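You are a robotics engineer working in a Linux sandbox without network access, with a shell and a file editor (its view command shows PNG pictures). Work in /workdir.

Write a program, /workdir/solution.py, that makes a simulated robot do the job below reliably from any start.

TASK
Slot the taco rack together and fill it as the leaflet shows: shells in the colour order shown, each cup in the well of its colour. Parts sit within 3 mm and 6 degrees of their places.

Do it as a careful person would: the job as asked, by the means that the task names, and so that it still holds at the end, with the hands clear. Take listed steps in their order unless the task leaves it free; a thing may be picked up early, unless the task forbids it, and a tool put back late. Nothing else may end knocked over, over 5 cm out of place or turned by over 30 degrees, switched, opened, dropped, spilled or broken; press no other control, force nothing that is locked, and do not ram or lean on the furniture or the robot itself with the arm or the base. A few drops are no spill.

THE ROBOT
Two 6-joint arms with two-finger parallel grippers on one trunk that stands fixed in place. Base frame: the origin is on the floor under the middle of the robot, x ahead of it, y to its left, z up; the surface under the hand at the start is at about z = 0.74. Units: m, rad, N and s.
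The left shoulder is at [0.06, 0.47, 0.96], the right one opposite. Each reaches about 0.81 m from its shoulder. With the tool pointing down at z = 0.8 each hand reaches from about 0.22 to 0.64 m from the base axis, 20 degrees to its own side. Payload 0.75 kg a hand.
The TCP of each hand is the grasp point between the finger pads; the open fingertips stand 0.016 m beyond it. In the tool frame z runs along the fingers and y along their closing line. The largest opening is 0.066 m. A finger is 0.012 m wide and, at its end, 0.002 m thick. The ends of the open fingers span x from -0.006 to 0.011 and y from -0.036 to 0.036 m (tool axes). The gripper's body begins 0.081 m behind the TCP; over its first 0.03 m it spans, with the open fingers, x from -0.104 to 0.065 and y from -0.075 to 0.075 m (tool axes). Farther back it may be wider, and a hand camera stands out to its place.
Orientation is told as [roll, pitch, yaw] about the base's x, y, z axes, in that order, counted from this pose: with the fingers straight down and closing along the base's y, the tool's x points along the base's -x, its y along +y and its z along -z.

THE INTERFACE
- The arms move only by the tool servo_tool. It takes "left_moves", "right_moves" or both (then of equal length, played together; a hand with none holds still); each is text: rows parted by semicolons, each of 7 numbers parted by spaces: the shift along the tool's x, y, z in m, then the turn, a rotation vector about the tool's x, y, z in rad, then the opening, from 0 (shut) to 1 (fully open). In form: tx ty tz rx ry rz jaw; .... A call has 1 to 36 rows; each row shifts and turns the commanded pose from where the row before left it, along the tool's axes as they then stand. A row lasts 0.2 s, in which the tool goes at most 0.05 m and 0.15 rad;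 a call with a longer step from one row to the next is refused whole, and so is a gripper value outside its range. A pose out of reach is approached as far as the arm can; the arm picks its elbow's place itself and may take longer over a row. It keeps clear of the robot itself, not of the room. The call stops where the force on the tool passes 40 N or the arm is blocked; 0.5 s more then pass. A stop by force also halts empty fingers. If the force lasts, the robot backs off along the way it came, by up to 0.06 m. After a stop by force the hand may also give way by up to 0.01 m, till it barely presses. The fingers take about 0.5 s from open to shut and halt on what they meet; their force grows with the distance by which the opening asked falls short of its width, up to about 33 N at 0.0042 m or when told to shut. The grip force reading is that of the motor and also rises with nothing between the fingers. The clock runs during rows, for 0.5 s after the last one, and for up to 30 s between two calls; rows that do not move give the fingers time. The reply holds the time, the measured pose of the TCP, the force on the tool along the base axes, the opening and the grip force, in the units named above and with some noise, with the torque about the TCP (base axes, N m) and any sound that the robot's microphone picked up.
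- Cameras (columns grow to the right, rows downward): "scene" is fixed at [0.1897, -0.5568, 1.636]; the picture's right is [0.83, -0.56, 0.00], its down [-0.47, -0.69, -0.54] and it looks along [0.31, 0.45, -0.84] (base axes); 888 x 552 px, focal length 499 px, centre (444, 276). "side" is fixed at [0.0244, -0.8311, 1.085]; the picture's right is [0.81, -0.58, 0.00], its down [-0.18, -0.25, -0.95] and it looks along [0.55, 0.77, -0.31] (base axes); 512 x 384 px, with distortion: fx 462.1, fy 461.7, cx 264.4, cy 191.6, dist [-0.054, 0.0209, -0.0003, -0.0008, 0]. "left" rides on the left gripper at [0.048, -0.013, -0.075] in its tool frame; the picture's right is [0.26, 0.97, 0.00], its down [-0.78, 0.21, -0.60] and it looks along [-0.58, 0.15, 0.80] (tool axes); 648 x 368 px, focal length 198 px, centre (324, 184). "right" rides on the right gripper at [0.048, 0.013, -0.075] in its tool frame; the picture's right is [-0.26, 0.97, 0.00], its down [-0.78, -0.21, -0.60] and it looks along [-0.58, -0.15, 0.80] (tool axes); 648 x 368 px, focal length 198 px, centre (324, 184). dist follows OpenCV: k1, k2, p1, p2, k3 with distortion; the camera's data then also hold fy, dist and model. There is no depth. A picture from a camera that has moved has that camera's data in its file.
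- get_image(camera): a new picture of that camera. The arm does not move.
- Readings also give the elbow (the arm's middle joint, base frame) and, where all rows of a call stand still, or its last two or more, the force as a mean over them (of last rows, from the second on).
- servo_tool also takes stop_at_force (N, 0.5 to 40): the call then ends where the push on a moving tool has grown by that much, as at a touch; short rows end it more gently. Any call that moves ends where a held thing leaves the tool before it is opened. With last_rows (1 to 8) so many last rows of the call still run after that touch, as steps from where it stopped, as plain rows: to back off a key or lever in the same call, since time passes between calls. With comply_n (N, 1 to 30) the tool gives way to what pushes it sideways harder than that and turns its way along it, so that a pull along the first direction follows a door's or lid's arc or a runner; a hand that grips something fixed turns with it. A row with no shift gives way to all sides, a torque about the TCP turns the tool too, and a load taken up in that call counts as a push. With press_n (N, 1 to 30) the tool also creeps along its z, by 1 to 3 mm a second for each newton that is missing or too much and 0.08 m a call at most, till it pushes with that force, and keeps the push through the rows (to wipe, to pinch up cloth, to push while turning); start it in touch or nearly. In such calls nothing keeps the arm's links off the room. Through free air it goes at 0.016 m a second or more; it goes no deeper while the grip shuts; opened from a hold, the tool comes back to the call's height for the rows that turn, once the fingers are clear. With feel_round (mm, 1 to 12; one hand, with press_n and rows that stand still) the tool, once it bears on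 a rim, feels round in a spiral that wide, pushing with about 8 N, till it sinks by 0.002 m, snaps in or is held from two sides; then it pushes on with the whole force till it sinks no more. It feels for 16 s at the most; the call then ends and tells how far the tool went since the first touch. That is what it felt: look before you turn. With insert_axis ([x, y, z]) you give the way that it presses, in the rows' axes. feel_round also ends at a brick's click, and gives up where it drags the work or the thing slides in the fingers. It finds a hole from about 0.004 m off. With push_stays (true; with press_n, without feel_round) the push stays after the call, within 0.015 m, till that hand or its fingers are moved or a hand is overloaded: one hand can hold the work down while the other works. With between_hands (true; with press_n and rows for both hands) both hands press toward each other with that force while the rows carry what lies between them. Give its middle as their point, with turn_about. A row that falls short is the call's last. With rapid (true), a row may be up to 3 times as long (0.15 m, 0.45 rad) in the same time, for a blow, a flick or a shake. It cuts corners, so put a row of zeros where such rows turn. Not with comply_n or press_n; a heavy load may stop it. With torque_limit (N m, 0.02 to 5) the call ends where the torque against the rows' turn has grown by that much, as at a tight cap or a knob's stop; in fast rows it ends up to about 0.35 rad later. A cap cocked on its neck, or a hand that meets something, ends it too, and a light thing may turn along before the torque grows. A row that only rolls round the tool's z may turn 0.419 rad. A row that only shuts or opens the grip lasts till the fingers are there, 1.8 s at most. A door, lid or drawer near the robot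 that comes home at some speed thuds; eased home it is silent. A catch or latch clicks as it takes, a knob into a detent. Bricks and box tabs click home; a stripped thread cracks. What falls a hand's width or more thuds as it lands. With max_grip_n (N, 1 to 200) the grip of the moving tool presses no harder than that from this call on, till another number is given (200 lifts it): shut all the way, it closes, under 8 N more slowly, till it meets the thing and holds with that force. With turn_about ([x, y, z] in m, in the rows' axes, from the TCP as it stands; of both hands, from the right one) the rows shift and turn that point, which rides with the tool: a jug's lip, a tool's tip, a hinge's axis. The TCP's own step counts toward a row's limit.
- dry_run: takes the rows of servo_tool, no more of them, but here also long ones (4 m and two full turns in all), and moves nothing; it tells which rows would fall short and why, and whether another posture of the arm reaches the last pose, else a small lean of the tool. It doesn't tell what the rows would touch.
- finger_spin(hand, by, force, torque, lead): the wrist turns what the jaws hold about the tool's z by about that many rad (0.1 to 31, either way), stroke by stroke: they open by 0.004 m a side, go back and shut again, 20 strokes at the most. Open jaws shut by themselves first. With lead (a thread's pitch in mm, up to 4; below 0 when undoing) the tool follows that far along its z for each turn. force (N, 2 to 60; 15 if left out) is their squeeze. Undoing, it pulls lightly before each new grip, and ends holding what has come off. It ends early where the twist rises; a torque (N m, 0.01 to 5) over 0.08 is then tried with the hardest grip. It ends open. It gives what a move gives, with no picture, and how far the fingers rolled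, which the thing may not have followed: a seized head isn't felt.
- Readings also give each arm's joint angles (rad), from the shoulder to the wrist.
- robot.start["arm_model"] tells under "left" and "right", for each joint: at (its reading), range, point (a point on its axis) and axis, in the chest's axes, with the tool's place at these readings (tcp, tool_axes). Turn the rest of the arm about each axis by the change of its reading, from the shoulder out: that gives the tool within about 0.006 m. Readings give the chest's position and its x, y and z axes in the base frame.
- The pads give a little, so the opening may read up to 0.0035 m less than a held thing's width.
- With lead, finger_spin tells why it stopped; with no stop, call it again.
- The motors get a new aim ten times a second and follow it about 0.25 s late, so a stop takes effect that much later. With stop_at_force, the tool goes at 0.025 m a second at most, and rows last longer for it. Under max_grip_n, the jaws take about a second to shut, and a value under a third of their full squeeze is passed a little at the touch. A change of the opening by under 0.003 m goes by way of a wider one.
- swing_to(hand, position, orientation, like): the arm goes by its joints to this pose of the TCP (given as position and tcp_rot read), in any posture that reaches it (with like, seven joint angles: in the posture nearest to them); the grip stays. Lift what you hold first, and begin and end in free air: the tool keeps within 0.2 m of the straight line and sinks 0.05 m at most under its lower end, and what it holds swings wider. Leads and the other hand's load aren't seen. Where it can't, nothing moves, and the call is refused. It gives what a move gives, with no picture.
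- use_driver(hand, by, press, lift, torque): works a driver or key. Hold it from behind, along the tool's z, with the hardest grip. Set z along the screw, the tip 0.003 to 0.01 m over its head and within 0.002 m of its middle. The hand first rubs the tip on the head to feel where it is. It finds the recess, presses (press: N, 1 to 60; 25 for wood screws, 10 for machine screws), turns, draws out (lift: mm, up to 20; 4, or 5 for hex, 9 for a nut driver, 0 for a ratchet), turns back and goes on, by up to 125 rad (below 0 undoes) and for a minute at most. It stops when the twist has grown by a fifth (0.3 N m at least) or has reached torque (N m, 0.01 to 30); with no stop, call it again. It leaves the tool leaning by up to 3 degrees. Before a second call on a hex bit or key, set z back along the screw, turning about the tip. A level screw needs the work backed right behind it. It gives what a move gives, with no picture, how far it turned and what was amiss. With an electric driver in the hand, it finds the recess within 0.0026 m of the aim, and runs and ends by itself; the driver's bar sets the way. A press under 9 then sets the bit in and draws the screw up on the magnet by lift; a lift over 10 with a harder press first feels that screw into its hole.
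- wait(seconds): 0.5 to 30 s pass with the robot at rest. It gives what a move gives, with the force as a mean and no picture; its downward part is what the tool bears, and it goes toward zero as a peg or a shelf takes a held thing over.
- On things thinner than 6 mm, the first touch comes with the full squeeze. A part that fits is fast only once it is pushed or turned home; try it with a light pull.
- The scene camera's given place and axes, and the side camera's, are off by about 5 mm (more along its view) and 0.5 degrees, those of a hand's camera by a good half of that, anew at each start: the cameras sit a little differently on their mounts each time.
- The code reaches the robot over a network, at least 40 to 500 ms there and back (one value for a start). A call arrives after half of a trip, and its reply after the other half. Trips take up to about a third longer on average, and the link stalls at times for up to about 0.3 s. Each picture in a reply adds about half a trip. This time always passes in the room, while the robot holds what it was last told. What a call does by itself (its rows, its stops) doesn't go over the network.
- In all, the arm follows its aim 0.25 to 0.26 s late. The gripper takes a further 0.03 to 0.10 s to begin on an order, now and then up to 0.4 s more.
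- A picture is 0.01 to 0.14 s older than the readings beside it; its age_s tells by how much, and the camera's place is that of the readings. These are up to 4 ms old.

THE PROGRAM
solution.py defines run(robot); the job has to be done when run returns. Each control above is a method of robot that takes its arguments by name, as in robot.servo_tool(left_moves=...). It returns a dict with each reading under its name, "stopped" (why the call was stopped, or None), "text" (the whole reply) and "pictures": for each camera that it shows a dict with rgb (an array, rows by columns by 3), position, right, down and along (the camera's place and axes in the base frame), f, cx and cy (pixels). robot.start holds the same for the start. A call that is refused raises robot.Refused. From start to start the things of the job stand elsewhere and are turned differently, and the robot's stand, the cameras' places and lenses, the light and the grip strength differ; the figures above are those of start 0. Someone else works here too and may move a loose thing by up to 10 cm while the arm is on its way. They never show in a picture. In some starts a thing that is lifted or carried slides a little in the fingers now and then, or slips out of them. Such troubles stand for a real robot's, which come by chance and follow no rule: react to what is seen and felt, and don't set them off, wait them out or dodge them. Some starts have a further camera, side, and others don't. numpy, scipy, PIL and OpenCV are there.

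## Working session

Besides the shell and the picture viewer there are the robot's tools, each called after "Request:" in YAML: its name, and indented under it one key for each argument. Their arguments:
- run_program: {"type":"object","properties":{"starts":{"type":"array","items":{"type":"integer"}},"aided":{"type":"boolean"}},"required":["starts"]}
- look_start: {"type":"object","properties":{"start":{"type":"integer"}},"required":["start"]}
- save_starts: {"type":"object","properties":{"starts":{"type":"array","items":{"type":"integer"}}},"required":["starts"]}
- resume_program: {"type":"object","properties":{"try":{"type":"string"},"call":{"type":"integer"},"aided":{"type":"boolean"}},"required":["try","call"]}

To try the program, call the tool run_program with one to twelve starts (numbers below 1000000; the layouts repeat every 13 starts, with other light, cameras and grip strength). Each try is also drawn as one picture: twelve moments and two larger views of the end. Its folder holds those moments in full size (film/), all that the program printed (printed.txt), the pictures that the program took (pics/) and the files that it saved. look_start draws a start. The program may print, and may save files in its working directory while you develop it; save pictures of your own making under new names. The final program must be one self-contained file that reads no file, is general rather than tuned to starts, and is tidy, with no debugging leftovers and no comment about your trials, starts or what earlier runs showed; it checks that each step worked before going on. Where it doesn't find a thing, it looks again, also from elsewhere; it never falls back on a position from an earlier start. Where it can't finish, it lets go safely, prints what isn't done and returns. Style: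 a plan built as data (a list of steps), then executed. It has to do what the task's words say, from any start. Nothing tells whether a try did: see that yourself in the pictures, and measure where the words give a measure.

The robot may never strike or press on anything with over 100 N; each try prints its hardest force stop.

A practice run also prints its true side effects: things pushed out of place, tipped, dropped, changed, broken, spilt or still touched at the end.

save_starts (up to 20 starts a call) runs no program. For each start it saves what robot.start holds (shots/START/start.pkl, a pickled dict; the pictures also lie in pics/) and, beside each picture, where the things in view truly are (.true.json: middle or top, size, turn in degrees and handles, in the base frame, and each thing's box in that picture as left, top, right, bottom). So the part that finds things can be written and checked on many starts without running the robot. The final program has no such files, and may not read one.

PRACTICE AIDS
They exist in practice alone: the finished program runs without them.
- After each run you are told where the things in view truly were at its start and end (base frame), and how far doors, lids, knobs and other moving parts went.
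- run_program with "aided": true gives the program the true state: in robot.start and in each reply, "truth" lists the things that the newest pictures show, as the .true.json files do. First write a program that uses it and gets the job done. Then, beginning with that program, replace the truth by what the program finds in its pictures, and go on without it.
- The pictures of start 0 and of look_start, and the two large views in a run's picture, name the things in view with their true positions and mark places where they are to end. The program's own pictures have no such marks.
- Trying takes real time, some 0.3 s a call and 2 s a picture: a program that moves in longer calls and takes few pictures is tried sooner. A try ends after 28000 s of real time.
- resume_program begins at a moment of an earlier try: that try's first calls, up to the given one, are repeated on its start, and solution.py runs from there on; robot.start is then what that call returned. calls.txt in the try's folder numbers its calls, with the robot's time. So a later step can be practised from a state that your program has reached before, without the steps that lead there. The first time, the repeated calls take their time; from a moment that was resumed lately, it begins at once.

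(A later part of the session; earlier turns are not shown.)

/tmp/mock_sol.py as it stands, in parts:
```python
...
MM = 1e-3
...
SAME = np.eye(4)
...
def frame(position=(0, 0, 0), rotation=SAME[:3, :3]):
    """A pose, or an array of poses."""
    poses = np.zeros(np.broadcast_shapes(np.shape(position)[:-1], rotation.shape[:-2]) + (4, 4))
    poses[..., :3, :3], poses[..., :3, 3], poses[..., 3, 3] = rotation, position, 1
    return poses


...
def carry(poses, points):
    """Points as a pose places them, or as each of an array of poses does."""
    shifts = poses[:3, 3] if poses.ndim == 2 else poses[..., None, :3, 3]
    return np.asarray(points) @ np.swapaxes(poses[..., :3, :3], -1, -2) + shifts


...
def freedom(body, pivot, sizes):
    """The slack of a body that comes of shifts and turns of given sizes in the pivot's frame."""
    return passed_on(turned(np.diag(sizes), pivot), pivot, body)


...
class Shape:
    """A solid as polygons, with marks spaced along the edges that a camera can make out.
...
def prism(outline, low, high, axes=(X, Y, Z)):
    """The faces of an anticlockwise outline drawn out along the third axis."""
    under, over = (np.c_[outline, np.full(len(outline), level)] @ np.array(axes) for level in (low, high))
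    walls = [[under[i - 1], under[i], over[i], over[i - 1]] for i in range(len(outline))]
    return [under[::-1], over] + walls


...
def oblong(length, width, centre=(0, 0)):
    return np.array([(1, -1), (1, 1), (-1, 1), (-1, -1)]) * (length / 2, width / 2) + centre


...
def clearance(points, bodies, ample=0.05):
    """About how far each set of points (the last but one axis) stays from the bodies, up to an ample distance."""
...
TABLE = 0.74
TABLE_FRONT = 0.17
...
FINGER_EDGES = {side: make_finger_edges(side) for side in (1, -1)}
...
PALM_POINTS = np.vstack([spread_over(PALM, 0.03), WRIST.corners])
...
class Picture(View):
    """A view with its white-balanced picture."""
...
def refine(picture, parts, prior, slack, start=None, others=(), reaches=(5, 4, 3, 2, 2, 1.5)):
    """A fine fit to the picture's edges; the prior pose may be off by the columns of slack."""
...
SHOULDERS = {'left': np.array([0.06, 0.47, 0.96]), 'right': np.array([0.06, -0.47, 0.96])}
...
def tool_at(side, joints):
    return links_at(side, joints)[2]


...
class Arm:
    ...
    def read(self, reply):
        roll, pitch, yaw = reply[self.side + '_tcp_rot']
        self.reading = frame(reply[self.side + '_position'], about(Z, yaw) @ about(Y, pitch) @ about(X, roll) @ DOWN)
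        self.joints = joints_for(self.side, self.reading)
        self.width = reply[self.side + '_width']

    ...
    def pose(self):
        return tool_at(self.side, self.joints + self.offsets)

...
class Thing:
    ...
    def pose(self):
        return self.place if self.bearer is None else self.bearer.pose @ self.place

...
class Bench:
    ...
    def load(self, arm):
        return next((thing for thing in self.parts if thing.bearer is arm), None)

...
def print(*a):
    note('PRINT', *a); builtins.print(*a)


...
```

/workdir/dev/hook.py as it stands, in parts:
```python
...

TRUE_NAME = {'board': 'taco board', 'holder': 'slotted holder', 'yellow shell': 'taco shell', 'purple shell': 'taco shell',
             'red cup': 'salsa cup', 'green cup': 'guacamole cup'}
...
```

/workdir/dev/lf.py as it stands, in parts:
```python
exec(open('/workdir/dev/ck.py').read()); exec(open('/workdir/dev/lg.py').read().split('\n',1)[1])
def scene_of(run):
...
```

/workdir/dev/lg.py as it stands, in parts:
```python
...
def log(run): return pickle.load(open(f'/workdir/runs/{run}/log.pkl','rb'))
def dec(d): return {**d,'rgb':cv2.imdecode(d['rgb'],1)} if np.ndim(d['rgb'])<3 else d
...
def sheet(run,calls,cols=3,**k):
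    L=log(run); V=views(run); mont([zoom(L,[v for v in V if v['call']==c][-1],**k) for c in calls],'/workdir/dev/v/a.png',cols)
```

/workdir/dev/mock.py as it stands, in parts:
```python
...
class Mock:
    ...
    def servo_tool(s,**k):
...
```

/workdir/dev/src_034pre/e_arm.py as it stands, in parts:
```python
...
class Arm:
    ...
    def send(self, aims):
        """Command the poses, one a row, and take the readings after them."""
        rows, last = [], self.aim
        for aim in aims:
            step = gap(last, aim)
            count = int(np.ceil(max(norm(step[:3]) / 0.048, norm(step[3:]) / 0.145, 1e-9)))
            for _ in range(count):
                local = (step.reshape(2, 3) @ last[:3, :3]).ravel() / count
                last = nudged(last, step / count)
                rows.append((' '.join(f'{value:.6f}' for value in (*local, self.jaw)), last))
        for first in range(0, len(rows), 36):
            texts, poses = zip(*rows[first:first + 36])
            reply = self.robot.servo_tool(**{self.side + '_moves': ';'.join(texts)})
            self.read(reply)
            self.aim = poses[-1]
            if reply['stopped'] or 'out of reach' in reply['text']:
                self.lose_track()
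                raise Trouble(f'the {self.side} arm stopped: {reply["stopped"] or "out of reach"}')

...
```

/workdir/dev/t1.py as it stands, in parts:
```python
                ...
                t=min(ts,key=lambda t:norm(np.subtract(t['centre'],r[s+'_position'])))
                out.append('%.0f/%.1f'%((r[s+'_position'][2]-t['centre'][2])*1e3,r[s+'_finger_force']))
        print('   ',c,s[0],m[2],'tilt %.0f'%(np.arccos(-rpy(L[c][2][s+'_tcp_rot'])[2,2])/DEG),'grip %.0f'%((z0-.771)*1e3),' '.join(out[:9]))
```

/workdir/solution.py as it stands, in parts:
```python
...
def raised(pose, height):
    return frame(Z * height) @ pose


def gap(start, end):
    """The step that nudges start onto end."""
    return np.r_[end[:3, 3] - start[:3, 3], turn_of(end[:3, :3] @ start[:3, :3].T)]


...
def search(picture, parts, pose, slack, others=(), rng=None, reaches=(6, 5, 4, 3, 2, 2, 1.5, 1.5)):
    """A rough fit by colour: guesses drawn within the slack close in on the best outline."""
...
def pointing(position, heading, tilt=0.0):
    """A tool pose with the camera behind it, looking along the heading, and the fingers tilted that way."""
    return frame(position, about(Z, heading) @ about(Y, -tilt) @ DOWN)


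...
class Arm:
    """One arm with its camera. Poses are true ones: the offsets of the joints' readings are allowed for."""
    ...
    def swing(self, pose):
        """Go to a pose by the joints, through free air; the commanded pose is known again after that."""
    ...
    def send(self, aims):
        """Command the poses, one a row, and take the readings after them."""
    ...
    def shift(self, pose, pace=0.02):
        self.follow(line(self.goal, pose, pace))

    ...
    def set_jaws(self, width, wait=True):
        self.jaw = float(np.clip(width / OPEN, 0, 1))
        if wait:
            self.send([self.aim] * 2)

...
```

```bash
cd /workdir/dev; export OMP_NUM_THREADS=1 OPENBLAS_NUM_THREADS=1; cat > /tmp/a.py <<'EOF'
exec(open('/workdir/dev/lg.py').read())
import re
for run,s in (('031_start154','right'),('034_start167','right'),('034_start158','right'),('025_start132','left'),('034_start161','right')):
    L=log(run); print(run,s); out=[]; last=None
    for i,(n,k,r) in enumerate(L):
        if n=='servo_tool' and s+'_moves' in k:
            a=float(k[s+'_moves'].split(';')[-1].split()[-1])*66; w=r[s+'_width']*1e3; key=(round(a,1),round(w,1))
            if last is None or key[0]!=last[0] or abs(key[1]-last[1])>.25:
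                out.append(('%d:%.0f'%(i,a) if not last or key[0]!=last[0] else '')+('>%+.1f'%(w-a) if a else '>%.0f/%.0fN'%(w,r[s+'_finger_force']))); last=key
    print(' '.join(out).replace(' >','>'))
EOF
python /tmp/a.py
```

```text
031_start154 right
20:66>+0.0 21:33>+0.0 23:66>+0.0 45:45>+0.0 50:32>-0.1 57:38>+0.1 59:45>+0.0 61:66>+0.0 69:0>55/33N 76:64>-0.4 78:66>-2.4 99:40>-0.4 104:0>18/33N 114:40>-0.1 116:66>+0.0 256:45>+0.0 261:32>-0.4 266:38>-0.2 268:45>+0.0 270:66>+0.0 272:45>+0.0 277:32>-0.4 283:38>-0.2 285:45>+0.0 287:66>+0.0 295:0>55/32N 302:64>-0.4 304:66>-2.4 328:45>-0.3 332:32>+0.5 337:38>-0.5 339:45>-0.3 364:66>-0.3 366:45>-0.3 372:32>+0.5>-0.4 431:38>-0.2 433:45>-0.3 437:66>-0.3 439:45>-0.3 444:32>-0.4 485:38>-0.2 487:45>-0.3 491:66>-0.3 493:45>-0.3 499:32>-0.4 531:38>-0.2 533:45>-0.3 538:66>-0.3 541:45>-0.3 546:32>-0.4 572:38>-0.2 574:45>-0.3 578:66>-0.3 586:0>55/33N 605:64>-0.4 607:66>-2.4
034_start167 right
20:66>+0.0 21:33>-0.1 23:66>+0.0 42:45>+0.1 47:32>-0.2 53:38>-0.0 55:45>+0.1 57:66>+0.0 64:0>54/31N 70:64>-0.3 72:66>-2.3 95:40>-0.4 99:0>18/31N>18/31N>18/31N 109:40>-0.2 111:66>+0.0 253:45>-0.1 257:32>-0.2 262:38>-0.0 264:45>-0.1 266:66>+0.0 273:0>54/31N 280:64>-0.3 282:66>-2.3 307:45>-0.4 312:32>+0.5>-0.5 373:66>-0.2 376:45>-0.1 381:32>-0.5 390:66>-0.2
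034_start158 right
20:66>-0.1 21:33>+0.0 23:66>-0.1 49:0>55/27N 55:64>-0.3 57:66>-2.3 79:40>-0.3 82:48>+0.0 84:66>-0.4 86:38>-0.4>-0.9 91:0>14/27N 103:38>+0.1 105:66>-0.1 271:40>-0.0 276:0>18/27N 286:40>-0.0 288:66>-0.1 292:45>+0.0 296:32>-0.2 318:38>+0.1 320:45>+0.0 324:66>-0.1 326:45>+0.0 332:32>-0.2 371:38>+0.1 373:45>+0.0 377:66>-0.1 379:45>+0.0 384:32>-0.2 419:38>+0.1 421:45>+0.0 425:66>-0.1 427:45>+0.0 432:32>-0.2 453:38>+0.1 455:45>+0.0 459:66>-0.1 466:0>55/27N 490:64>-0.3 492:66>-2.3 505:0>55/26N 528:64>-0.3 530:66>-2.3 561:41>-0.4 567:32>+0.4>-0.5 583:66>-0.2
025_start132 left
4:66>-0.1 5:33>+0.0 7:66>-0.1 72:0>55/30N 78:64>-0.2 80:66>-2.2 108:22>-0.6 113:0>4/30N 154:18>-0.2 156:22>-0.2 160:66>-0.3 162:22>-0.2 167:0>4/31N 185:18>-0.2 187:22>-0.2 191:66>-0.3 193:22>-0.2 198:0>4/30N 225:18>-0.2 227:22>-0.2 231:66>-0.3 233:22>-0.2 237:0>4/30N 261:18>-0.2 263:22>-0.2 286:66>-0.5 288:45>-0.5 292:32>+0.3>+0.6>+0.3 323:38>-0.4 325:45>-0.5 344:66>-0.5 412:45>-0.5 416:32>+0.3>-0.5 435:66>-0.3
034_start161 right
20:66>+0.0 21:33>+0.0 23:66>+0.0 46:0>55/33N 52:64>-0.3 54:66>-2.3 58:40>-0.4 62:0>18/33N 72:40>-0.1 74:66>+0.0 261:38>-0.0 267:0>14/33N>14/33N 277:38>-0.0 279:66>+0.0 283:45>-0.1 288:32>-0.2 309:38>-0.0 311:45>-0.1 315:66>+0.0 343:45>-0.1 347:32>-0.2 368:38>-0.0 370:45>-0.1 374:66>+0.0 376:45>-0.1 381:32>-0.2 408:38>-0.0 410:45>-0.1 414:66>+0.0 416:45>-0.1 422:32>-0.2 427:38>-0.0 429:45>-0.1 431:66>+0.0 433:45>-0.1 438:32>-0.2 477:38>-0.0 479:45>-0.1 484:66>+0.0 491:0>55/33N 508:64>-0.3 510:66>-2.3 522:0>55/33N 539:64>-0.3 541:66>-2.3
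```

```bash
cd /workdir/dev; export OMP_NUM_THREADS=1 OPENBLAS_NUM_THREADS=1; cat > /tmp/a.py <<'EOF'
exec(open('/workdir/dev/lg.py').read())
import re
for f in sorted(glob.glob('/workdir/runs/03[124]*/log.pkl')+glob.glob('/workdir/runs/025*/log.pkl')):
  L=pickle.load(open(f,'rb'))
  for s in SHOULDERS:
    out=[]; last=None
    for i,(n,k,r) in enumerate(L):
        if n=='servo_tool' and s+'_moves' in k:
            a=round(float(k[s+'_moves'].split(';')[-1].split()[-1])*66); w=r[s+'_width']*1e3
            if a!=last:
                if a==66 and w<64.5: out.append('X')
                elif a==0: out.append('p' if w<8 else 'B' if w<30 else 'c')
                elif a in(45,41) and last==66: out.append('%d'%round((w-a)*10))
                elif a==32: out.append('(%d)'%round((w-32.2)*10))
                last=a
            if 'crash' in r['text']: out.append('!')
    t=''.join(out)
    if '(' in t and '135' not in f: print(f.split('/')[-2][-3:],s[0],t[:150])
EOF
python /tmp/a.py
```

```text
130 l pppp0(-2)0(-2)0(-2)0(-2)
130 r cXB0(-2)0(-2)0(-2)0(-2)cXcX
131 r -1(-2)cX-1(-2)
132 l cXpppp-5(3)-5(3)!
132 r cXB-1(-3)-1(-3)-1(-3)
133 l cXppppp-1(-5)
133 r cXB-1(-2)-1(-2)-1(-2)
134 r -2(-2)cX-2(-2)-2(-2)-2(-2)-2(-2)
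137 r -1(-3)-1(-3)-1(-3)-1(-3)
139 l cXpppp1(-2)1(-2)1(-2)ccX
139 r B1(-2)1(-2)1(-2)cXcX
140 l pppp1(-1)1(-1)
140 r 1(-1)cXB1(-1)1(-1)1(-1)cXcX
145 r cXBB1(-2)1(-2)1(-2)1(-2)1(-2)cX
154 r 0(-1)cXB0(-4)0(-4)cX-3(5)-3(5)-3(-4)-3(-4)-3(-4)cX
143 r cXBB1(-3)1(-3)1(-3)1(-3)1(-3)1(-3)cXcX
144 l 0(-2)cX
144 r 0(-2)B
147 r 0(-3)cX-2(-3)-2(-3)0(-3)0(-3)0(-3)0(-3)
148 r cXBB1(-2)1(-2)1(-2)1(-2)1(-2)1(-2)cXcXcX
149 r BB-1(-2)-1(-2)-1(-2)
150 r cX-2(-3)-2(-3)-2(-3)-2(-3)-2(-3)-2(-3)cXcX
151 r BB1(-1)1(-1)1(-1)1(-1)ccXcX
152 r B-2(-2)-2(-2)-2(-2)-2(-2)-2(-2)cX
153 r cXB0(-2)0(-2)0(-2)0(-2)0(-2)cXcX
155 r cXcXBB0(-2)0(-2)0(-2)
156 r cXBB1(-2)1(-2)1(-2)1(-2)11(-2)1(-2)cXcXcX
157 r 1(-1)cXBBBB1(-1)111111
158 r cXBB0(-2)0(-2)0(-2)0(-2)cXcX-4(4)!
160 r -1(-3)cX-1(-3)-1(-3)-1(-3)-1(-3)-1(-3)-1(-3)
161 r cXBB-1(-2)-1(-2)-1(-2)-1(-2)-1(-2)cXcX
162 r B-2(-2)B-2(-2)-2(-2)-2(-2)-2(-2)-2(-2)
164 r cXBB0(-2)0(-2)0(-2)0(-2)cXcX
167 r 1(-2)cXB-1(-2)cX-4(5)!-1!(-5)
168 r cXBBcXcXB0(-2)00(-2)0(-2)0(-2)0(-2)cXcX-4(4)
```

```bash
cd /workdir/dev; export OMP_NUM_THREADS=1 OPENBLAS_NUM_THREADS=1; cat > /tmp/a.py <<'EOF'
exec(open('/workdir/dev/lg.py').read())
def fing(run,s,calls):
    L=log(run); C=pickle.load(open(f'/workdir/runs/{run}/checks.pkl','rb')); d=pickle.loads(C[max(C)])['arms'][s]
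    for c in calls:
        n,k,r=L[c]
        if n!='get_image' or k['camera']!=s: continue
        w=[L[i][2][s+'_width'] for i in range(c) if s+'_width' in L[i][2]][-1]
        p=Picture(dec(r['pictures'][s]),d['mount'],d['gain']); o=[]
        for side,sh in FINGER_EDGES.items():
            P=frame(Y*side*w/2); f=refine(p,[(sh,SAME)],P,freedom(P,P,[.01*MM,2*MM,.01*MM,1e-4,1e-4,1e-4]))
            o.append((f.pose[1,3]*1e3,f.support))
        print(run[-3:],c,'read %.1f  seen %.2f diff %+.2f centre %+.2f  sup %.2f %.2f'%(w*1e3,o[0][0]-o[1][0],o[0][0]-o[1][0]-w*1e3,(o[0][0]+o[1][0])/2,o[0][1],o[1][1]))
fing('034_start167','right',[*range(40,50),*range(252,260),*range(300,328),377,383])
fing('031_start154','right',[*range(255,263),*range(326,335),*range(364,400),*range(438,447)])
fing('034_start158','right',[*range(428,435),*range(558,570)])
EOF
python /tmp/a.py
```

```text
167 41 read 66.0  seen 65.87 diff -0.13 centre -0.01  sup 0.98 0.99
167 43 read 45.1  seen 44.96 diff -0.14 centre -0.02  sup 0.99 0.95
167 49 read 32.0  seen 32.06 diff +0.06 centre -0.02  sup 0.91 0.81
167 252 read 66.0  seen 65.76 diff -0.24 centre -0.05  sup 0.98 0.98
167 254 read 44.9  seen 44.80 diff -0.10 centre -0.02  sup 0.93 0.88
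167 259 read 32.0  seen 31.89 diff -0.11 centre -0.02  sup 0.78 0.72
167 306 read 63.7  seen 63.53 diff -0.17 centre +0.00  sup 0.97 1.00
167 308 read 44.6  seen 44.58 diff -0.02 centre -0.01  sup 0.97 0.98
167 314 read 32.7  seen 32.65 diff -0.05 centre -0.00  sup 0.89 0.85
167 320 read 32.7  seen 32.67 diff -0.03 centre -0.04  sup 0.89 0.85
167 324 read 32.7  seen 32.66 diff -0.04 centre -0.04  sup 0.90 0.85
167 327 read 32.7  seen 32.69 diff -0.01 centre -0.04  sup 0.89 0.80
167 377 read 44.9  seen 44.67 diff -0.23 centre -0.03  sup 0.92 0.96
167 383 read 31.7  seen 31.73 diff +0.03 centre -0.02  sup 0.93 0.95
154 255 read 66.0  seen 65.76 diff -0.24 centre -0.06  sup 0.95 0.99
154 257 read 45.0  seen 44.85 diff -0.15 centre -0.03  sup 0.98 0.97
154 327 read 63.6  seen 63.48 diff -0.12 centre -0.02  sup 0.93 1.00
154 329 read 44.7  seen 44.57 diff -0.13 centre -0.03  sup 0.95 0.98
154 334 read 32.7  seen 32.68 diff -0.02 centre -0.01  sup 0.87 0.85
154 365 read 65.7  seen 65.49 diff -0.21 centre -0.05  sup 0.92 0.98
154 367 read 44.7  seen 44.60 diff -0.10 centre -0.01  sup 0.95 0.98
154 374 read 32.7  seen 32.68 diff -0.02 centre -0.00  sup 0.89 0.83
154 379 read 31.8  seen 31.98 diff +0.18 centre +0.02  sup 0.92 0.80
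154 383 read 31.8  seen 31.98 diff +0.18 centre +0.02  sup 0.91 0.81
154 389 read 31.8  seen 31.98 diff +0.18 centre +0.02  sup 0.90 0.82
154 392 read 31.8  seen 31.99 diff +0.19 centre +0.02  sup 0.89 0.79
154 395 read 31.8  seen 31.83 diff +0.03 centre +0.01  sup 0.87 0.71
154 397 read 31.8  seen 31.84 diff +0.04 centre +0.01  sup 0.86 0.72
154 438 read 65.7  seen 65.70 diff +0.00 centre -0.01  sup 0.98 0.99
154 440 read 44.7  seen 44.78 diff +0.08 centre +0.00  sup 0.95 0.99
154 446 read 31.8  seen 31.87 diff +0.07 centre +0.01  sup 0.85 0.83
158 428 read 45.0  seen 44.96 diff -0.04 centre -0.03  sup 0.96 0.93
158 434 read 32.2  seen 32.07 diff -0.13 centre -0.05  sup 0.88 0.84
158 560 read 63.7  seen 63.58 diff -0.12 centre +0.02  sup 0.97 0.93
158 562 read 40.6  seen 40.73 diff +0.13 centre +0.00  sup 0.97 0.87
158 569 read 31.7  seen 31.78 diff +0.08 centre -0.01  sup 0.97 0.85
```

```bash
cd /workdir/dev; cat > probe_tail.py <<'EOF'

def run(robot):
    import re
    arm = Arm(robot, 'right'); arm.swing(pointing((0.36, -0.3, 0.98), 0))
    def go(w, n=2):
        arm.jaw = w / 66; arm.send([arm.aim] * n); return '%g>%+.1f' % (w, arm.width * 1e3 - w)
    def cycle(tag, n=3):
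        out = []
        for _ in range(n):
            out += [go(66)]; arm.set_jaws(0.045, wait=False); arm.shift(raised(arm.goal, -0.03)); out += ['45>%+.1f' % (arm.width * 1e3 - 45), go(32.2)]
            for h in (0.04, -0.01):
                arm.shift(raised(arm.goal, h), 0.008); out.append('%+.1f' % (arm.width * 1e3 - 32.2))
        print(tag, ' '.join(out))
    cycle('plain')
    print(go(55), go(64)); cycle('after 55,64,66')
    print(go(0), go(40)); cycle('after shut')
    print(go(55), go(64), go(66)); robot.wait(seconds=20); arm.shift(raised(arm.goal, .03)); arm.shift(raised(arm.goal, -.03)); cycle('after 55,64,66 and wait')
    print(go(0), go(40)); cycle('after shut')
    print(go(55), go(66)); robot.wait(seconds=20); cycle('after 55,66 and wait')
    arm.swing(pointing((0.36, -0.3, 0.98), 0))
    for z in (0.76, 0.80, 0.86, 0.94, 1.02):
        out = []
        for y in np.arange(-0.40, 0.101, 0.05):
            poses = [pointing((0.36, -0.3, z + 0.04), 0)]
            x0 = min(0.34, 0.06 + np.sqrt(max(0.57 ** 2 - (y + 0.47) ** 2 - (z + .2 - .96) ** 2, 0)))
            xs = np.arange(x0, 0.10, -0.008)[:33]
            if len(xs) < 2: continue
            poses += [pointing((x, y, z), np.arctan2(y + .47, x - .06)) for x in xs]
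            last, rows = arm.aim, []
            for p in poses:
                rows.append(' '.join('%.6f' % v for v in (*(gap(last, p).reshape(2, 3) @ last[:3, :3]).ravel(), 1))); last = p
            t = robot.dry_run(right_moves=';'.join(rows))['text']
            m = re.search(r'rows? (\d+)', t)
            out.append('%.2f:%s%s' % (y, '%.3f' % xs[max(int(m[1]) - 2, 0)] if m else '-', 'b' if 'body' in t else ''))
            if z == .8 and abs(y) < .01: print(t[:500])
        print('z', z, ' '.join(out))
EOF
cat src/*.py probe_tail.py > ../solution.py; python -m py_compile ../solution.py; rm -rf ../__pycache__
```

```text
(no output)
```

Request:
run_program:
  starts: [167,154]
  aided: true

```text
start 167: the program ran to its end; ended at 214 s after 156 calls; force stops 0; side effects: none; picture: runs/035_start167/film.png
truly, at the start (base frame, m): taco board middle [0.6, 0.082, 0.749], turned -70.0 degrees; cross foot middle [0.502, 0.351, 0.767], turned -92.0 degrees; notched rail middle [0.505, 0.421, 0.768], turned -2.0 degrees; cross foot middle [0.501, 0.316, 0.767], turned -92.0 degrees; notched rail middle [0.504, 0.386, 0.768], turned -2.0 degrees; taco shell middle [0.605, -0.277, 0.771], turned -36.0 degrees; taco shell middle [0.63, -0.158, 0.771], turned -98.0 degrees; taco shell middle [0.324, -0.04, 0.771], turned -106.0 degrees; taco shell middle [0.436, -0.298, 0.771], turned 55.0 degrees; guacamole cup middle [0.365, 0.103, 0.76], turned -130.0 degrees; salsa cup middle [0.511, -0.152, 0.76], turned -11.0 degrees; slotted holder middle [0.503, 0.368, 0.751], turned -92.0 degrees
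truly, at the end (base frame, m): taco board middle [0.6, 0.082, 0.749], turned -70.0 degrees; cross foot middle [0.502, 0.351, 0.767], turned -92.0 degrees; notched rail middle [0.505, 0.421, 0.768], turned -2.0 degrees; cross foot middle [0.501, 0.316, 0.767], turned -92.0 degrees; notched rail middle [0.504, 0.386, 0.768], turned -2.0 degrees; taco shell middle [0.605, -0.277, 0.771], turned -36.0 degrees; taco shell middle [0.63, -0.158, 0.771], turned -98.0 degrees; taco shell middle [0.324, -0.04, 0.771], turned -106.0 degrees; taco shell middle [0.436, -0.298, 0.771], turned 55.0 degrees; guacamole cup middle [0.365, 0.103, 0.76], turned -130.0 degrees; salsa cup middle [0.511, -0.152, 0.76], turned -11.0 degrees; slotted holder middle [0.503, 0.368, 0.751], turned -92.0 degrees; turntable middle [0.575, -0.465, 0.759], turned -90.0 degrees
plain 66>+0.0 45>+0.1 32.2>-0.2 -0.2 -0.2 66>+0.0 45>+0.1 32.2>-0.2 -0.2 -0.2 66>+0.0 45>+0.1 32.2>-0.2 -0.2 -0.2
55>+0.0 64>-0.1
after 55,64,66 66>-2.1 45>+0.1 32.2>-0.2 -0.2 -0.2 66>+0.0 45>+0.1 32.2>-0.2 -0.2 -0.2 66>+0.0 45>+0.1 32.2>-0.2 -0.2 -0.2
0>+0.0 40>+0.0
after shut 66>+0.0 45>+0.1 32.2>-0.2 -0.2 -0.2 66>+0.0 45>+0.1 32.2>-0.2 -0.2 -0.2 66>+0.0 45>+0.1 32.2>-0.2 -0.2 -0.2
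55>+0.0 64>-0.1 66>-2.1
after 55,64,66 and wait 66>-2.1 45>+0.1 32.2>-0.2 -0.2 -0.2 66>+0.0 45>+0.1 32.2>-0.2 -0.2 -0.2 66>+0.0 45>+0.1 32.2>-0.2 -0.2 -0.2
0>+0.0 40>+0.0
after shut 66>+0.0 45>+0.1 32.2>-0.2 -0.2 -0.2 66>+0.0 45>+0.1 32.2>-0.2 -0.2 -0.2 66>+0.0 45>+0.1 32.2>-0.2 -0.2 -0.2
55>+0.0 66>+0.0
after 55,66 and wait 66>+0.0 45>+0.1 32.2>-0.2 -0.2 -0.2 66>+0.0 45>+0.1 32.2>-0.2 -0.2 -0.2 66>+0.0 45>+0.1 32.2>-0.2 -0.2 -0.2
z 0.76 -0.40:0.228b -0.35:0.228b -0.30:0.236b -0.25:0.236b -0.20:0.244b -0.15:0.244b -0.10:0.244b -0.05:0.244b -0.00:0.244b 0.05:0.245b
right hand would fall short: row 18, 19, 20, 21, 22, 23, 24, 25, 26, 27, 28, 29, 30, 31 (row 18: the arm would meet the robot's body; short by 0.01 m and 0.017 rad; no clear posture reaches the last pose from here)
z 0.8 -0.40:0.212b -0.35:0.212b -0.30:0.212b -0.25:0.212b -0.20:0.212b -0.15:0.212b -0.10:0.212b -0.05:0.212b -0.00:0.212b 0.05:0.218b
z 0.86 -0.40:0.164b -0.35:- -0.30:- -0.25:- -0.20:- -0.15:- -0.10:- -0.05:- -0.00:- 0.05:-
z 0.94 -0.40:- -0.35:- -0.30:- -0.25:- -0.20:- -0.15:- -0.10:- -0.05:- -0.00:- 0.05:-
z 1.02 -0.40:- -0.35:- -0.30:- -0.25:- -0.20:- -0.15:- -0.10:- -0.05:- -0.00:-

start 154: the program ran to its end; ended at 208 s after 156 calls; force stops 0; side effects: none; picture: runs/035_start154/film.png
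truly, at the start (base frame, m): taco board middle [0.6, 0.082, 0.749], turned -70.0 degrees; cross foot middle [0.502, 0.351, 0.767], turned -92.0 degrees; notched rail middle [0.505, 0.421, 0.768], turned -2.0 degrees; cross foot middle [0.501, 0.316, 0.767], turned -92.0 degrees; notched rail middle [0.504, 0.386, 0.768], turned -2.0 degrees; taco shell middle [0.605, -0.277, 0.771], turned -36.0 degrees; taco shell middle [0.63, -0.158, 0.771], turned -98.0 degrees; taco shell middle [0.324, -0.04, 0.771], turned -106.0 degrees; taco shell middle [0.436, -0.298, 0.771], turned 55.0 degrees; guacamole cup middle [0.365, 0.103, 0.76], turned -130.0 degrees; salsa cup middle [0.511, -0.152, 0.76], turned -11.0 degrees; slotted holder middle [0.503, 0.368, 0.751], turned -92.0 degrees
truly, at the end (base frame, m): taco board middle [0.6, 0.082, 0.749], turned -70.0 degrees; cross foot middle [0.502, 0.351, 0.767], turned -92.0 degrees; notched rail middle [0.505, 0.421, 0.768], turned -2.0 degrees; cross foot middle [0.501, 0.316, 0.767], turned -92.0 degrees; notched rail middle [0.504, 0.386, 0.768], turned -2.0 degrees; taco shell middle [0.605, -0.277, 0.771], turned -36.0 degrees; taco shell middle [0.63, -0.158, 0.771], turned -98.0 degrees; taco shell middle [0.324, -0.04, 0.771], turned -106.0 degrees; taco shell middle [0.436, -0.298, 0.771], turned 55.0 degrees; guacamole cup middle [0.365, 0.103, 0.76], turned -130.0 degrees; salsa cup middle [0.511, -0.152, 0.76], turned -11.0 degrees; turntable middle [0.575, -0.465, 0.759], turned -90.0 degrees; slotted holder middle [0.503, 0.368, 0.751], turned -92.0 degrees
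plain 66>+0.0 45>+0.0 32.2>-0.1 -0.1 -0.1 66>+0.0 45>+0.0 32.2>-0.1 -0.1 -0.1 66>+0.0 45>+0.0 32.2>-0.1 -0.1 -0.1
55>-0.1 64>-0.1
after 55,64,66 66>-2.1 45>+0.0 32.2>-0.1 -0.1 -0.1 66>+0.0 45>+0.0 32.2>-0.1 -0.1 -0.1 66>+0.0 45>+0.0 32.2>-0.1 -0.1 -0.1
0>+0.0 40>-0.1
after shut 66>+0.0 45>+0.0 32.2>-0.1 -0.1 -0.1 66>+0.0 45>+0.0 32.2>-0.1 -0.1 -0.1 66>+0.0 45>+0.0 32.2>-0.1 -0.1 -0.1
55>-0.1 64>-0.1 66>-2.1
after 55,64,66 and wait 66>-2.1 45>+0.0 32.2>-0.1 -0.1 -0.1 66>+0.0 45>+0.0 32.2>-0.1 -0.1 -0.1 66>+0.0 45>+0.0 32.2>-0.1 -0.1 -0.1
0>+0.0 40>-0.1
after shut 66>+0.0 45>+0.0 32.2>-0.1 -0.1 -0.1 66>+0.0 45>+0.0 32.2>-0.1 -0.1 -0.1 66>+0.0 45>+0.0 32.2>-0.1 -0.1 -0.1
55>-0.1 66>+0.0
after 55,66 and wait 66>+0.0 45>+0.0 32.2>-0.1 -0.1 -0.1 66>+0.0 45>+0.0 32.2>-0.1 -0.1 -0.1 66>+0.0 45>+0.0 32.2>-0.1 -0.1 -0.1
z 0.76 -0.40:0.228b -0.35:0.228b -0.30:0.236b -0.25:0.236b -0.20:0.244b -0.15:0.244b -0.10:0.244b -0.05:0.244b -0.00:0.244b 0.05:0.245b
right hand would fall short: row 18, 19, 20, 21, 22, 23, 24, 25, 26, 27, 28, 29, 30, 31 (row 18: the arm would meet the robot's body; short by 0.009 m and 0.017 rad; no clear posture reaches the last pose from here)
z 0.8 -0.40:0.212b -0.35:0.212b -0.30:0.212b -0.25:0.212b -0.20:0.212b -0.15:0.212b -0.10:0.212b -0.05:0.212b -0.00:0.212b 0.05:0.218b
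z 0.86 -0.40:0.156b -0.35:- -0.30:- -0.25:- -0.20:- -0.15:- -0.10:- -0.05:- -0.00:- 0.05:-
z 0.94 -0.40:- -0.35:- -0.30:- -0.25:- -0.20:- -0.15:- -0.10:- -0.05:- -0.00:- 0.05:-
z 1.02 -0.40:- -0.35:- -0.30:- -0.25:- -0.20:- -0.15:- -0.10:- -0.05:- -0.00:-
```

```bash
cd /workdir/dev; export OMP_NUM_THREADS=1 OPENBLAS_NUM_THREADS=1; cat > /tmp/a.py <<'EOF'
exec(open('/workdir/dev/lg.py').read())
import re
for f in sorted(glob.glob('/workdir/runs/03[24]*/log.pkl'))[2:]+['/workdir/runs/025_start132/log.pkl','/workdir/runs/031_start154/log.pkl']:
  L=pickle.load(open(f,'rb'))
  for s in SHOULDERS:
    out=[]; last=None; la=None
    for i,(n,k,r) in enumerate(L):
        if n=='servo_tool' and s+'_moves' in k:
            a=round(float(k[s+'_moves'].split(';')[-1].split()[-1])*66); w=r[s+'_width']*1e3
            if a!=la:
                if a==66 and w<64.5: t='X'
                elif a==0: t=' p' if w<8 else ' B' if w<30 else ' c'
                elif a==32: t='(%d)'%round((w-32.2)*10)
                else: t='%d'%abs(round((w-a)*10)) if w<a+.05 else '+'
                out.append(t); la=a
            if 'crash' in r['text']: out.append('!')
    t=''.join(out)
    if ' c' in t: print(f.split('/')[-2][-3:],s[0],t[:130])
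EOF
python /tmp/a.py
```

```text
146 l 101 c2X+016+5+0
146 r 101 c2X1 B35
147 l 1+1 c5 c2X3 B+1+ B553 p+011 p+01+ p+013 p+054 B+1 c2X c2X
147 r 1+10(-3)001 c2X2(-3)2212(-3)0010(-3)0010(-3)0010(-3)2010(-3)201
148 r 000 c1X1 B301 B10+(-2)++0+(-2)++0+(-2)++0+(-2)+0+(-2)++0+(-2)++0 c2X c1X c2X
149 l 000+ p2202 p2205 p2202 p2233 c3X
150 r +++ c2X2(-3)4232(-3)4232(-3)4232(-3)4232(-3)4232(-3)423 c2X c2X
151 l 111 c3X1 p2114 p211+ p21314 p211
151 r 111+ B212 B+1+(-1)++11+(-1)++1+(-1)++1+(-1)++1 c1 c3X c3X
152 l 020 c4X0 p0004 p0000 p0000 p0000 B400 B400 B+00 B44 c4X c4X c0 c4X
152 r 0200 B002(-2)0202(-2)0202(-2)0202(-2)0202(-2)020 c4X
153 r +1+ c5X3 B++0(-2)00+0(-2)00+0(-2)00+0(-2)00+0(-2)00+ c5X c3X
155 r 1+1 c+X c3X2 B+10 B010(-2)+0110(-2)+010(-2)2011
156 r 000 c4X6 B600 B+0+(-2)++0+(-2)+0+(-2)++0+(-2)3+0+00+(-2)++0+(-2)++0 c4X c4X c2X
157 r 111+(-1)++1 c3X2 B+10 B+1+ B+1+ B+1+(-1)++1+11+11+11+11+11+1
158 l 101 c2X+ p1121 p111+ p1111 p111
158 r 101 c3X3344 B+10 B010(-2)+010(-2)+010(-2)+010(-2)+01 c3X c3X4(4)!2
160 l +++ c2X0 B++0 B0++0 B+++ p0023 p0055 p00++ p00+0 B++0 B0+ c2X c2X
160 r +++1(-3)01+ c2X1(-3)0121(-3)0121(-3)01+1(-3)01+1(-3)01+1(-3)01+
161 r 000 c3X4 B100 B001(-2)0101(-2)0101(-2)0101(-2)0101(-2)010 c3X c3X
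162 l 020 c4X4 p0040 p0000 p0004 p004 c4X c4X
164 r 000 c2X2 B100 B000(-2)0000(-2)0000(-2)0000(-2)000 c3X c4X
167 l 010 c3X4 p110+ p110+ p110+ p1123 B00
167 r 010+(-2)0+0 c3X4 B201(-2)010 c3X4(5)!21!(-5)2
168 r 000 c0X0 B+00 B+0 c1X c4X4 B+00(-2)0000000(-2)0000(-2)0000(-2)0000(-2)000 c2X c4X4(4)444
132 l 101 c2X6 p2232 p2232 p2232 p2255(3)4555(3)!3
132 r 101 c4X2 B+11(-3)0111(-3)0111(-3)011
154 l 000 c4X4 p3101 p3101 p3101 p310+ B+0+ B+0 c1X
154 r 0000(-1)+00 c4X4 B100(-4)2000(-4)200 c4X3(5)5333(5)2333(-4)2333(-4)2333(-4)233 c4X
```

```bash
cd /workdir/dev; cat > ../solution.py <<'EOF'
def run(robot):
    def go(w, n=2, dz=0):
        r = robot.servo_tool(right_moves=';'.join(['0 0 %f 0 0 0 %f' % (dz / n, w / 66)] * n))
        return '%g>%+.1f' % (w, r['right_width'] * 1e3 - w)
    def cycle(tag, n=2, w=32.2):
        out = []
        for _ in range(n):
            out += [go(45, 3, 0.01), go(w), go(w, 5, -0.02), go(w, 5, 0.01)]
        print(tag, ' '.join(out))
    go(66, 5, -0.06)
    cycle('plain', 3); cycle('narrower', 2, 31.9); cycle('wider', 2, 32.6)
    print(go(38), go(32.2), go(38), go(32.2), go(36), go(32.2))
    print(go(20), go(66)); cycle('after 20')
    print(go(0), go(66)); cycle('after shut')
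    print(go(0), go(45)); cycle('after shut')
EOF
sed -n 55,60p /workdir/runs/034_start161/calls.txt | cut -c1-150;  sed -n 77,82p /workdir/runs/031_start154/calls.txt | cut -c1-150
```

```text
55 152.2 s servo_tool
56 158.3 s servo_tool
57 158.6 s get_image
58 161.0 s servo_tool
59 161.2 s get_image
60 163.9 s servo_tool
77 262.1 s servo_tool
78 263.2 s servo_tool
79 265.6 s servo_tool
80 271.6 s servo_tool
81 271.9 s get_image
82 274.3 s servo_tool
```

Request:
resume_program:
  try: "034_start161"
  call: 55
  aided: true

```text
start 161: the program ran to its end; ended at 251 s after 65 calls; force stops 0; side effects: none; picture: runs/036_start161/film.png
truly, at the start (base frame, m): taco board middle [0.543, -0.087, 0.749], turned -77.0 degrees; cross foot middle [0.551, 0.184, 0.767], turned -89.0 degrees; notched rail middle [0.55, 0.254, 0.768], turned 1.0 degrees; cross foot middle [0.552, 0.149, 0.767], turned -89.0 degrees; notched rail middle [0.551, 0.219, 0.768], turned 1.0 degrees; taco shell middle [0.688, -0.524, 0.771], turned 176.0 degrees; taco shell middle [0.728, -0.364, 0.771], turned -96.0 degrees; taco shell middle [0.578, -0.451, 0.771], turned -109.0 degrees; taco shell middle [0.394, -0.393, 0.771], turned 38.0 degrees; guacamole cup middle [0.332, -0.16, 0.76], turned -108.0 degrees; salsa cup middle [0.353, -0.068, 0.76], turned -55.0 degrees; slotted holder middle [0.551, 0.202, 0.751], turned -89.0 degrees
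truly, at the end (base frame, m): taco board middle [0.543, -0.087, 0.749], turned -77.0 degrees; cross foot middle [0.551, 0.184, 0.767], turned -89.0 degrees; notched rail middle [0.55, 0.254, 0.768], turned 1.0 degrees; cross foot middle [0.552, 0.149, 0.767], turned -89.0 degrees; notched rail middle [0.551, 0.219, 0.768], turned 1.0 degrees; taco shell middle [0.688, -0.524, 0.771], turned 176.0 degrees; taco shell middle [0.728, -0.364, 0.771], turned -96.0 degrees; taco shell middle [0.578, -0.451, 0.771], turned -109.0 degrees; taco shell middle [0.394, -0.393, 0.771], turned 38.0 degrees; guacamole cup middle [0.332, -0.16, 0.76], turned -108.0 degrees; salsa cup middle [0.264, -0.072, 0.76], turned 36.0 degrees; crank middle [0.38, 0.718, 0.795], turned -90.0 degrees; slotted holder middle [0.551, 0.202, 0.751], turned -89.0 degrees; crank holder middle [0.36, 0.745, 0.786], turned -90.0 degrees
plain 45>-0.4 32.2>+0.5 32.2>+0.5 32.2>+0.5 45>-0.4 32.2>+0.5 32.2>+0.5 32.2>+0.5 45>-0.4 32.2>+0.5 32.2>+0.5 32.2>+0.5
narrower 45>-0.4 31.9>-0.2 31.9>-0.2 31.9>-0.2 45>-0.4 31.9>-0.2 31.9>-0.2 31.9>-0.2
wider 45>-0.4 32.6>+0.1 32.6>+0.1 32.6>+0.1 45>-0.4 32.6>+0.1 32.6>+0.1 32.6>+0.1
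38>-0.4 32.2>+0.5 38>-0.4 32.2>+0.5 36>-0.4 32.2>+0.5
20>-0.2 66>+0.0
after 20 45>-0.1 32.2>-0.2 32.2>-0.2 32.2>-0.2 45>-0.1 32.2>-0.2 32.2>-0.2 32.2>-0.2
0>+0.0 66>+0.0
after shut 45>-0.1 32.2>-0.2 32.2>-0.2 32.2>-0.2 45>-0.1 32.2>-0.2 32.2>-0.2 32.2>-0.2
0>+0.0 45>-0.1
after shut 45>-0.1 32.2>-0.2 32.2>-0.2 32.2>-0.2 45>-0.1 32.2>-0.2 32.2>-0.2 32.2>-0.2
```

```bash
cd /workdir/dev; export OMP_NUM_THREADS=1 OPENBLAS_NUM_THREADS=1; cat > /tmp/a.py <<'EOF'
exec(open('/workdir/dev/lg.py').read())
R=pickle.load(open('/tmp/cfg.pkl','rb')); T=[]
for run,c,s,q,bad,p in R:
    sg=1 if s=='left' else -1; j=np.delete(q,2)*(-sg,1,1,-sg,1,-sg); T.append(tool_at(s,j))
T=np.array(T); bad=np.array([r[4] for r in R])
P=np.array([pointing((x+.004,y,z),np.arctan2(y+.47,x-.06)) for z,xs in ((.76,(.228,.228,.236,.236,.244,.244,.244,.244,.244,.245)),(.8,[.212]*9+[.218])) for y,x in zip(np.arange(-.4,.06,.05),xs)])
near=T[:,0,3]<.36
for top in (.838,.85,.862):
    B=[(Shape(prism(oblong(0.4, 1.6, (TABLE_FRONT - 0.2, 0)), TABLE, top)), SAME)]
    cl=clearance(carry(T[near],PALM_POINTS),B)*1e3
    print(top,'ok lowest',np.sort(cl[~bad[near]])[:60:4].round(),'bad',cl[bad[near]].round(),'probe',(clearance(carry(P,PALM_POINTS),B)*1e3).round())
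print([(r[0],r[1],r[5]) for r in R if r[4]][:2])
low=(T[:,2,3]<.85)&~bad; print(np.sort(T[low,0,3])[:60:4].round(3).tolist())
EOF
python /tmp/a.py; grep -n "out of reach" /workdir/runs/025_start132/notes.txt | head -3
```

```text
0.838 ok lowest [ 0.  8.  9. 10. 10. 11. 11. 12. 13. 13. 13. 14. 14. 14. 14.] bad [ 9. 20. 19. 21. 18. 17. 23.] probe [ 3.  3.  3.  3.  3.  3.  3.  3.  3.  3. 43. 43. 43. 43. 43. 43. 43. 43. 43. 43.]
0.85 ok lowest [-11.  -3.  -1.  -0.   1.   2.   3.   4.   4.   5.   6.   6.   7.   7.   7.] bad [-3.  8.  7.  9.  6.  5. 11.] probe [-9. -9. -9. -9. -9. -9. -9. -9. -9. -9. 31. 31. 31. 31. 31. 31. 31. 31. 31. 31.]
0.862 ok lowest [-15. -12. -11. -10. -10.  -9.  -8.  -7.  -6.  -6.  -5.  -5.  -4.  -4.  -4.] bad [-15.  -4.  -5.  -3.  -6.  -7.  -1.] probe [-21. -21. -21. -21. -21. -19. -18. -17. -16. -13.  19.  19.  19.  19.  19.  19.  19.  19.  19.  19.]
[('025_start132', 98, [0.2271, -0.0907, 0.7678]), ('034_start157', 331, [0.2339, 0.0745, 0.7941])]
[0.221, 0.23, 0.23, 0.232, 0.233, 0.233, 0.234, 0.234, 0.234, 0.234, 0.234, 0.235, 0.235, 0.235, 0.235]
66:[98 293s] PRINT bring the board within reach: the right arm stopped: out of reach
```

```bash
cd /workdir/dev; r=034_start160; awk '/STEP set in a yellow shell in bay 1/{f=1} /STEP set in a yellow shell in bay 3/{f=0} f' /workdir/runs/$r/notes.txt | grep -v "cand\|settle\|  fit" | sed 's/ d \[[^]]*\]\[[^]]*\]//; s/  */ /g; s/yellow shell//; s/ [0-9]*s\]/]/' | cut -c1-150 | head -70
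```

```text
[341] STEP set in a  in bay 1
[341] pick  right cost 0.00 grip 0 [ 39.9 -27.9]
[348] shut 31.90 [-0.8 -0.4 -0.8][ 0. 0.2 -0.1]
[350] meas  1 sup 0.66 sig 0.70 T[-5 3 -2] y-1 t0 B T[-4 -3 0] y-1 t0
[350] SET_IN
[354] watch True range 0.25 [ 2.4 -22. 12.5]
[356] meas  2 sup 0.92 sig 0.70 seat [ 1.1 -0.5 55.7][ 0. 0.6 -0.2] T[0 5 0] y-1 t0 B T[-5 -2 0] y-1 t0
[359] meas  2 sup 0.95 sig 0.73 seat [ 0.2 1.8 38.3][-0.1 0.9 -0.1] T[1 4 1] y-1 t0 B T[-3 -2 1] y-1 t0
[362] meas  2 sup 0.88 sig 0.72 seat [-0.2 0.1 42.1][-0.6 1.3 0.1] T[2 4 5] y-1 t1 B T[-3 -2 1] y-1 t0
[362] lower
[365] meas  2 sup 0.89 sig 0.65 seat [-0.3 0. 9.5][-0.8 0.4 -0.1] T[1 4 4] y-1 t1 B T[-3 -2 0] y-1 t0
[368] meas  2 sup 0.84 sig 0.58 seat [-0.2 0.1 3.5][-0.2 0.1 -0. ] T[1 4 3] y-1 t0 B T[-3 -2 0] y-1 t0
[368] lowered True
[370] meas  2 sup 0.87 sig 0.61 seat [-0.2 0.2 3.7][-0.1 0.5 -0.1] T[0 4 4] y-1 t0 B T[-2 -2 1] y-1 t0
[370] gauge  2 doubt 0.48 middle [-1.9 0.7 0. ] angle 0.90 T[-2 4 0] y-1 t0 B T[-2 -2 1] y-1 t0
[370] SITS a  in bay 1 False
[373] meas  2 sup 0.90 sig 0.95 seat [-1.4 0.9 40.8][-0.6 0.6 -0.4] T[0 4 4] y-1 t1 B T[-4 -2 0] y-1 t0
[376] meas  2 sup 0.87 sig 1.27 seat [ 1.7 -0.9 39.6][-0.9 0.8 0.2] T[0 3 7] y-1 t1 B T[-3 -2 1] y-1 t0
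[376] lower
[379] meas  2 sup 0.88 sig 0.73 seat [1.3 0. 9.3][-1.2 0.4 0.3] T[0 4 6] y-1 t1 B T[-3 -2 0] y-1 t0
[382] meas  2 sup 0.83 sig 0.68 seat [1.4 0.9 5.3][-0.3 0.2 -0.4] T[0 5 5] y-1 t0 B T[-3 -2 0] y-1 t0
[385] meas  2 sup 0.83 sig 1.06 seat [ 1.4 -0.2 6.9][-0.2 0.2 -0.2] T[0 4 6] y-1 t0 B T[-3 -2 0] y-1 t0
[385] lowered False
[388] meas  2 sup 0.88 sig 1.17 seat [ 1.6 -1.3 33.4][-0.4 1. 0. ] T[1 3 8] y-1 t0 B T[-4 -2 0] y-1 t0
[391] meas  2 sup 0.85 sig 1.24 seat [ 0.5 0.4 37.6][-0.7 1.1 -0.1] T[1 3 7] y-1 t0 B T[-3 -2 1] y-1 t0
[391] lower
[394] meas  2 sup 0.88 sig 1.28 seat [ 0.5 0.3 10.6][-0.3 0.4 -0. ] T[0 3 8] y-0 t0 B T[-3 -2 0] y-1 t0
[397] meas  2 sup 0.83 sig 0.75 seat [1.2 1.4 6.6][-0.4 0.1 -0.8] T[0 4 7] y-1 t0 B T[-3 -2 1] y-1 t0
[400] meas  2 sup 0.83 sig 1.05 seat [ 1. -1.2 7.8][-0.7 0.3 0.5] T[0 4 8] y-0 t0 B T[-3 -2 1] y-1 t0
[400] lowered False
[403] meas  2 sup 0.84 sig 1.17 seat [ 0.8 -2.4 31.5][-1.4 0.9 0.7] T[0 4 9] y-0 t0 B T[-4 -2 0] y-1 t0
[406] meas  2 sup 0.86 sig 1.24 seat [-0.2 -0.2 38.3][-1.1 1.5 -0.1] T[0 3 8] y-0 t0 B T[-3 -2 0] y-1 t0
[406] lower
[409] meas  2 sup 0.81 sig 1.27 seat [ 0.2 -0.1 10.6][-1. 0.9 -0.2] T[0 3 9] y-0 t0 B T[-3 -2 1] y-1 t0
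[412] meas  2 sup 0.83 sig 0.81 seat [1.4 1. 7. ][-1.3 -0.1 -0.2] T[1 4 7] y-0 t0 B T[-3 -2 0] y-1 t0
[415] meas  2 sup 0.81 sig 1.06 seat [ 1.5 -1.1 8.1][-1.1 0.6 0.2] T[0 3 8] y-1 t0 B T[-3 -2 0] y-1 t0
[415] lowered False
[418] meas  2 sup 0.85 sig 1.17 seat [ 1. -2.1 32.2][-1.3 0.3 0.2] T[-1 3 8] y-1 t1 B T[-3 -2 0] y-1 t0
[422] meas  2 sup 0.88 sig 1.24 seat [ 0.7 -0.2 37.2][-1. 1.2 0.2] T[0 3 8] y-1 t0 B T[-3 -2 0] y-1 t0
[422] lower
[425] meas  2 sup 0.84 sig 1.24 seat [1.3 0.6 8.9][-0.4 0. 0.1] T[-2 2 9] y-1 t1 B T[-2 -2 1] y-1 t0
[428] meas  2 sup 0.81 sig 1.12 seat [2.1 0.3 7.8][-0.5 -0.1 -0.2] T[-1 2 7] y-1 t0 B T[-3 -2 0] y-1 t0
[431] meas  2 sup 0.85 sig 1.02 seat [ 2.5 -0.3 6.9][-1.2 -0.3 -0.2] T[-1 3 7] y-0 t0 B T[-3 -2 0] y-1 t0
[431] lowered False
[432] PRINT set in a  in bay 1: the yellow shell would not go in
[434] meas  1 sup 0.74 sig 0.82 seat [ 3. -1.5 75.9][-1.4 -3.3 0.1] T[-2 3 -1] y-1 t1 B T[-3 -2 0] y-1 t0
[434] put down  [ 39. -27.]
[438] let go
[442] RECOVERED
[442] pick  right cost 0.00 grip 0 [ 39. -26.9]
[449] shut 31.90 [-1.4 -0.5 -1.7][-0. 0.3 -0.1]
[451] meas  1 sup 0.68 sig 0.66 T[-6 0 -1] y-1 t1 B T[-3 -2 0] y-1 t0
[451] SET_IN
[455] watch True range 0.25 [ 2.3 -22.1 12.5]
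[457] meas  2 sup 0.91 sig 0.72 seat [ 1. 1.5 52.3][0.2 0.8 0.2] T[0 2 1] y-1 t0 B T[-2 -2 2] y-1 t0
[461] meas  2 sup 0.92 sig 0.64 seat [-1.2 -1.6 40.3][-1.1 1. 0.1] T[0 3 0] y-1 t2 B T[-3 -2 0] y-1 t0
[465] meas  2 sup 0.86 sig 0.64 seat [ 1. -1.1 38.3][-1.6 0.5 0.3] T[1 3 1] y-1 t1 B T[-3 -2 0] y-1 t0
[468] meas  2 sup 0.92 sig 0.63 seat [-0.5 0.8 36.6][-1. 0.7 0.1] T[1 3 0] y-1 t1 B T[-3 -2 0] y-1 t0
[468] lower
[471] meas  2 sup 0.88 sig 0.64 seat [0.8 0.5 9. ][-1.1 -0. 0.3] T[1 3 0] y-1 t1 B T[-3 -2 0] y-1 t0
[474] meas  2 sup 0.86 sig 0.59 seat [0.9 0.8 0.5][-0.3 -0.1 0. ] T[0 3 0] y-1 t0 B T[-3 -2 0] y-1 t0
[474] lowered True
[476] meas  2 sup 0.84 sig 0.60 seat [0.3 0.8 0.4][-1.1 0. -0.1] T[0 3 1] y-1 t1 B T[-2 -2 1] y-1 t0
[476] gauge  2 doubt 0.47 middle [ 0. 1.2 -0. ] angle 0.45 T[-1 2 0] y-1 t1 B T[-2 -2 1] y-1 t0
[476] SITS a  in bay 1 True
[476] let go
[482] meas  2 sup 0.89 sig 0.78 seat [1.1 1.4 0.3][-0.5 0. -0.1] T[1 4 0] y-1 t0 B T[-4 -2 0] y-1 t0
[482] gauge  2 doubt 0.49 middle [ 0.7 1.6 -0. ] angle 0.32 T[ 0 4 -1] y-1 t0 B T[-4 -2 0] y-1 t0
[482] SITS a  in bay 1 True
```

```bash
cd /workdir/dev; export OMP_NUM_THREADS=1 OPENBLAS_NUM_THREADS=1; python -c "
exec(open('/workdir/dev/lg.py').read())
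sheet('034_start160',[358,361,399,359,362,400])"
```

```text
(no output)
```

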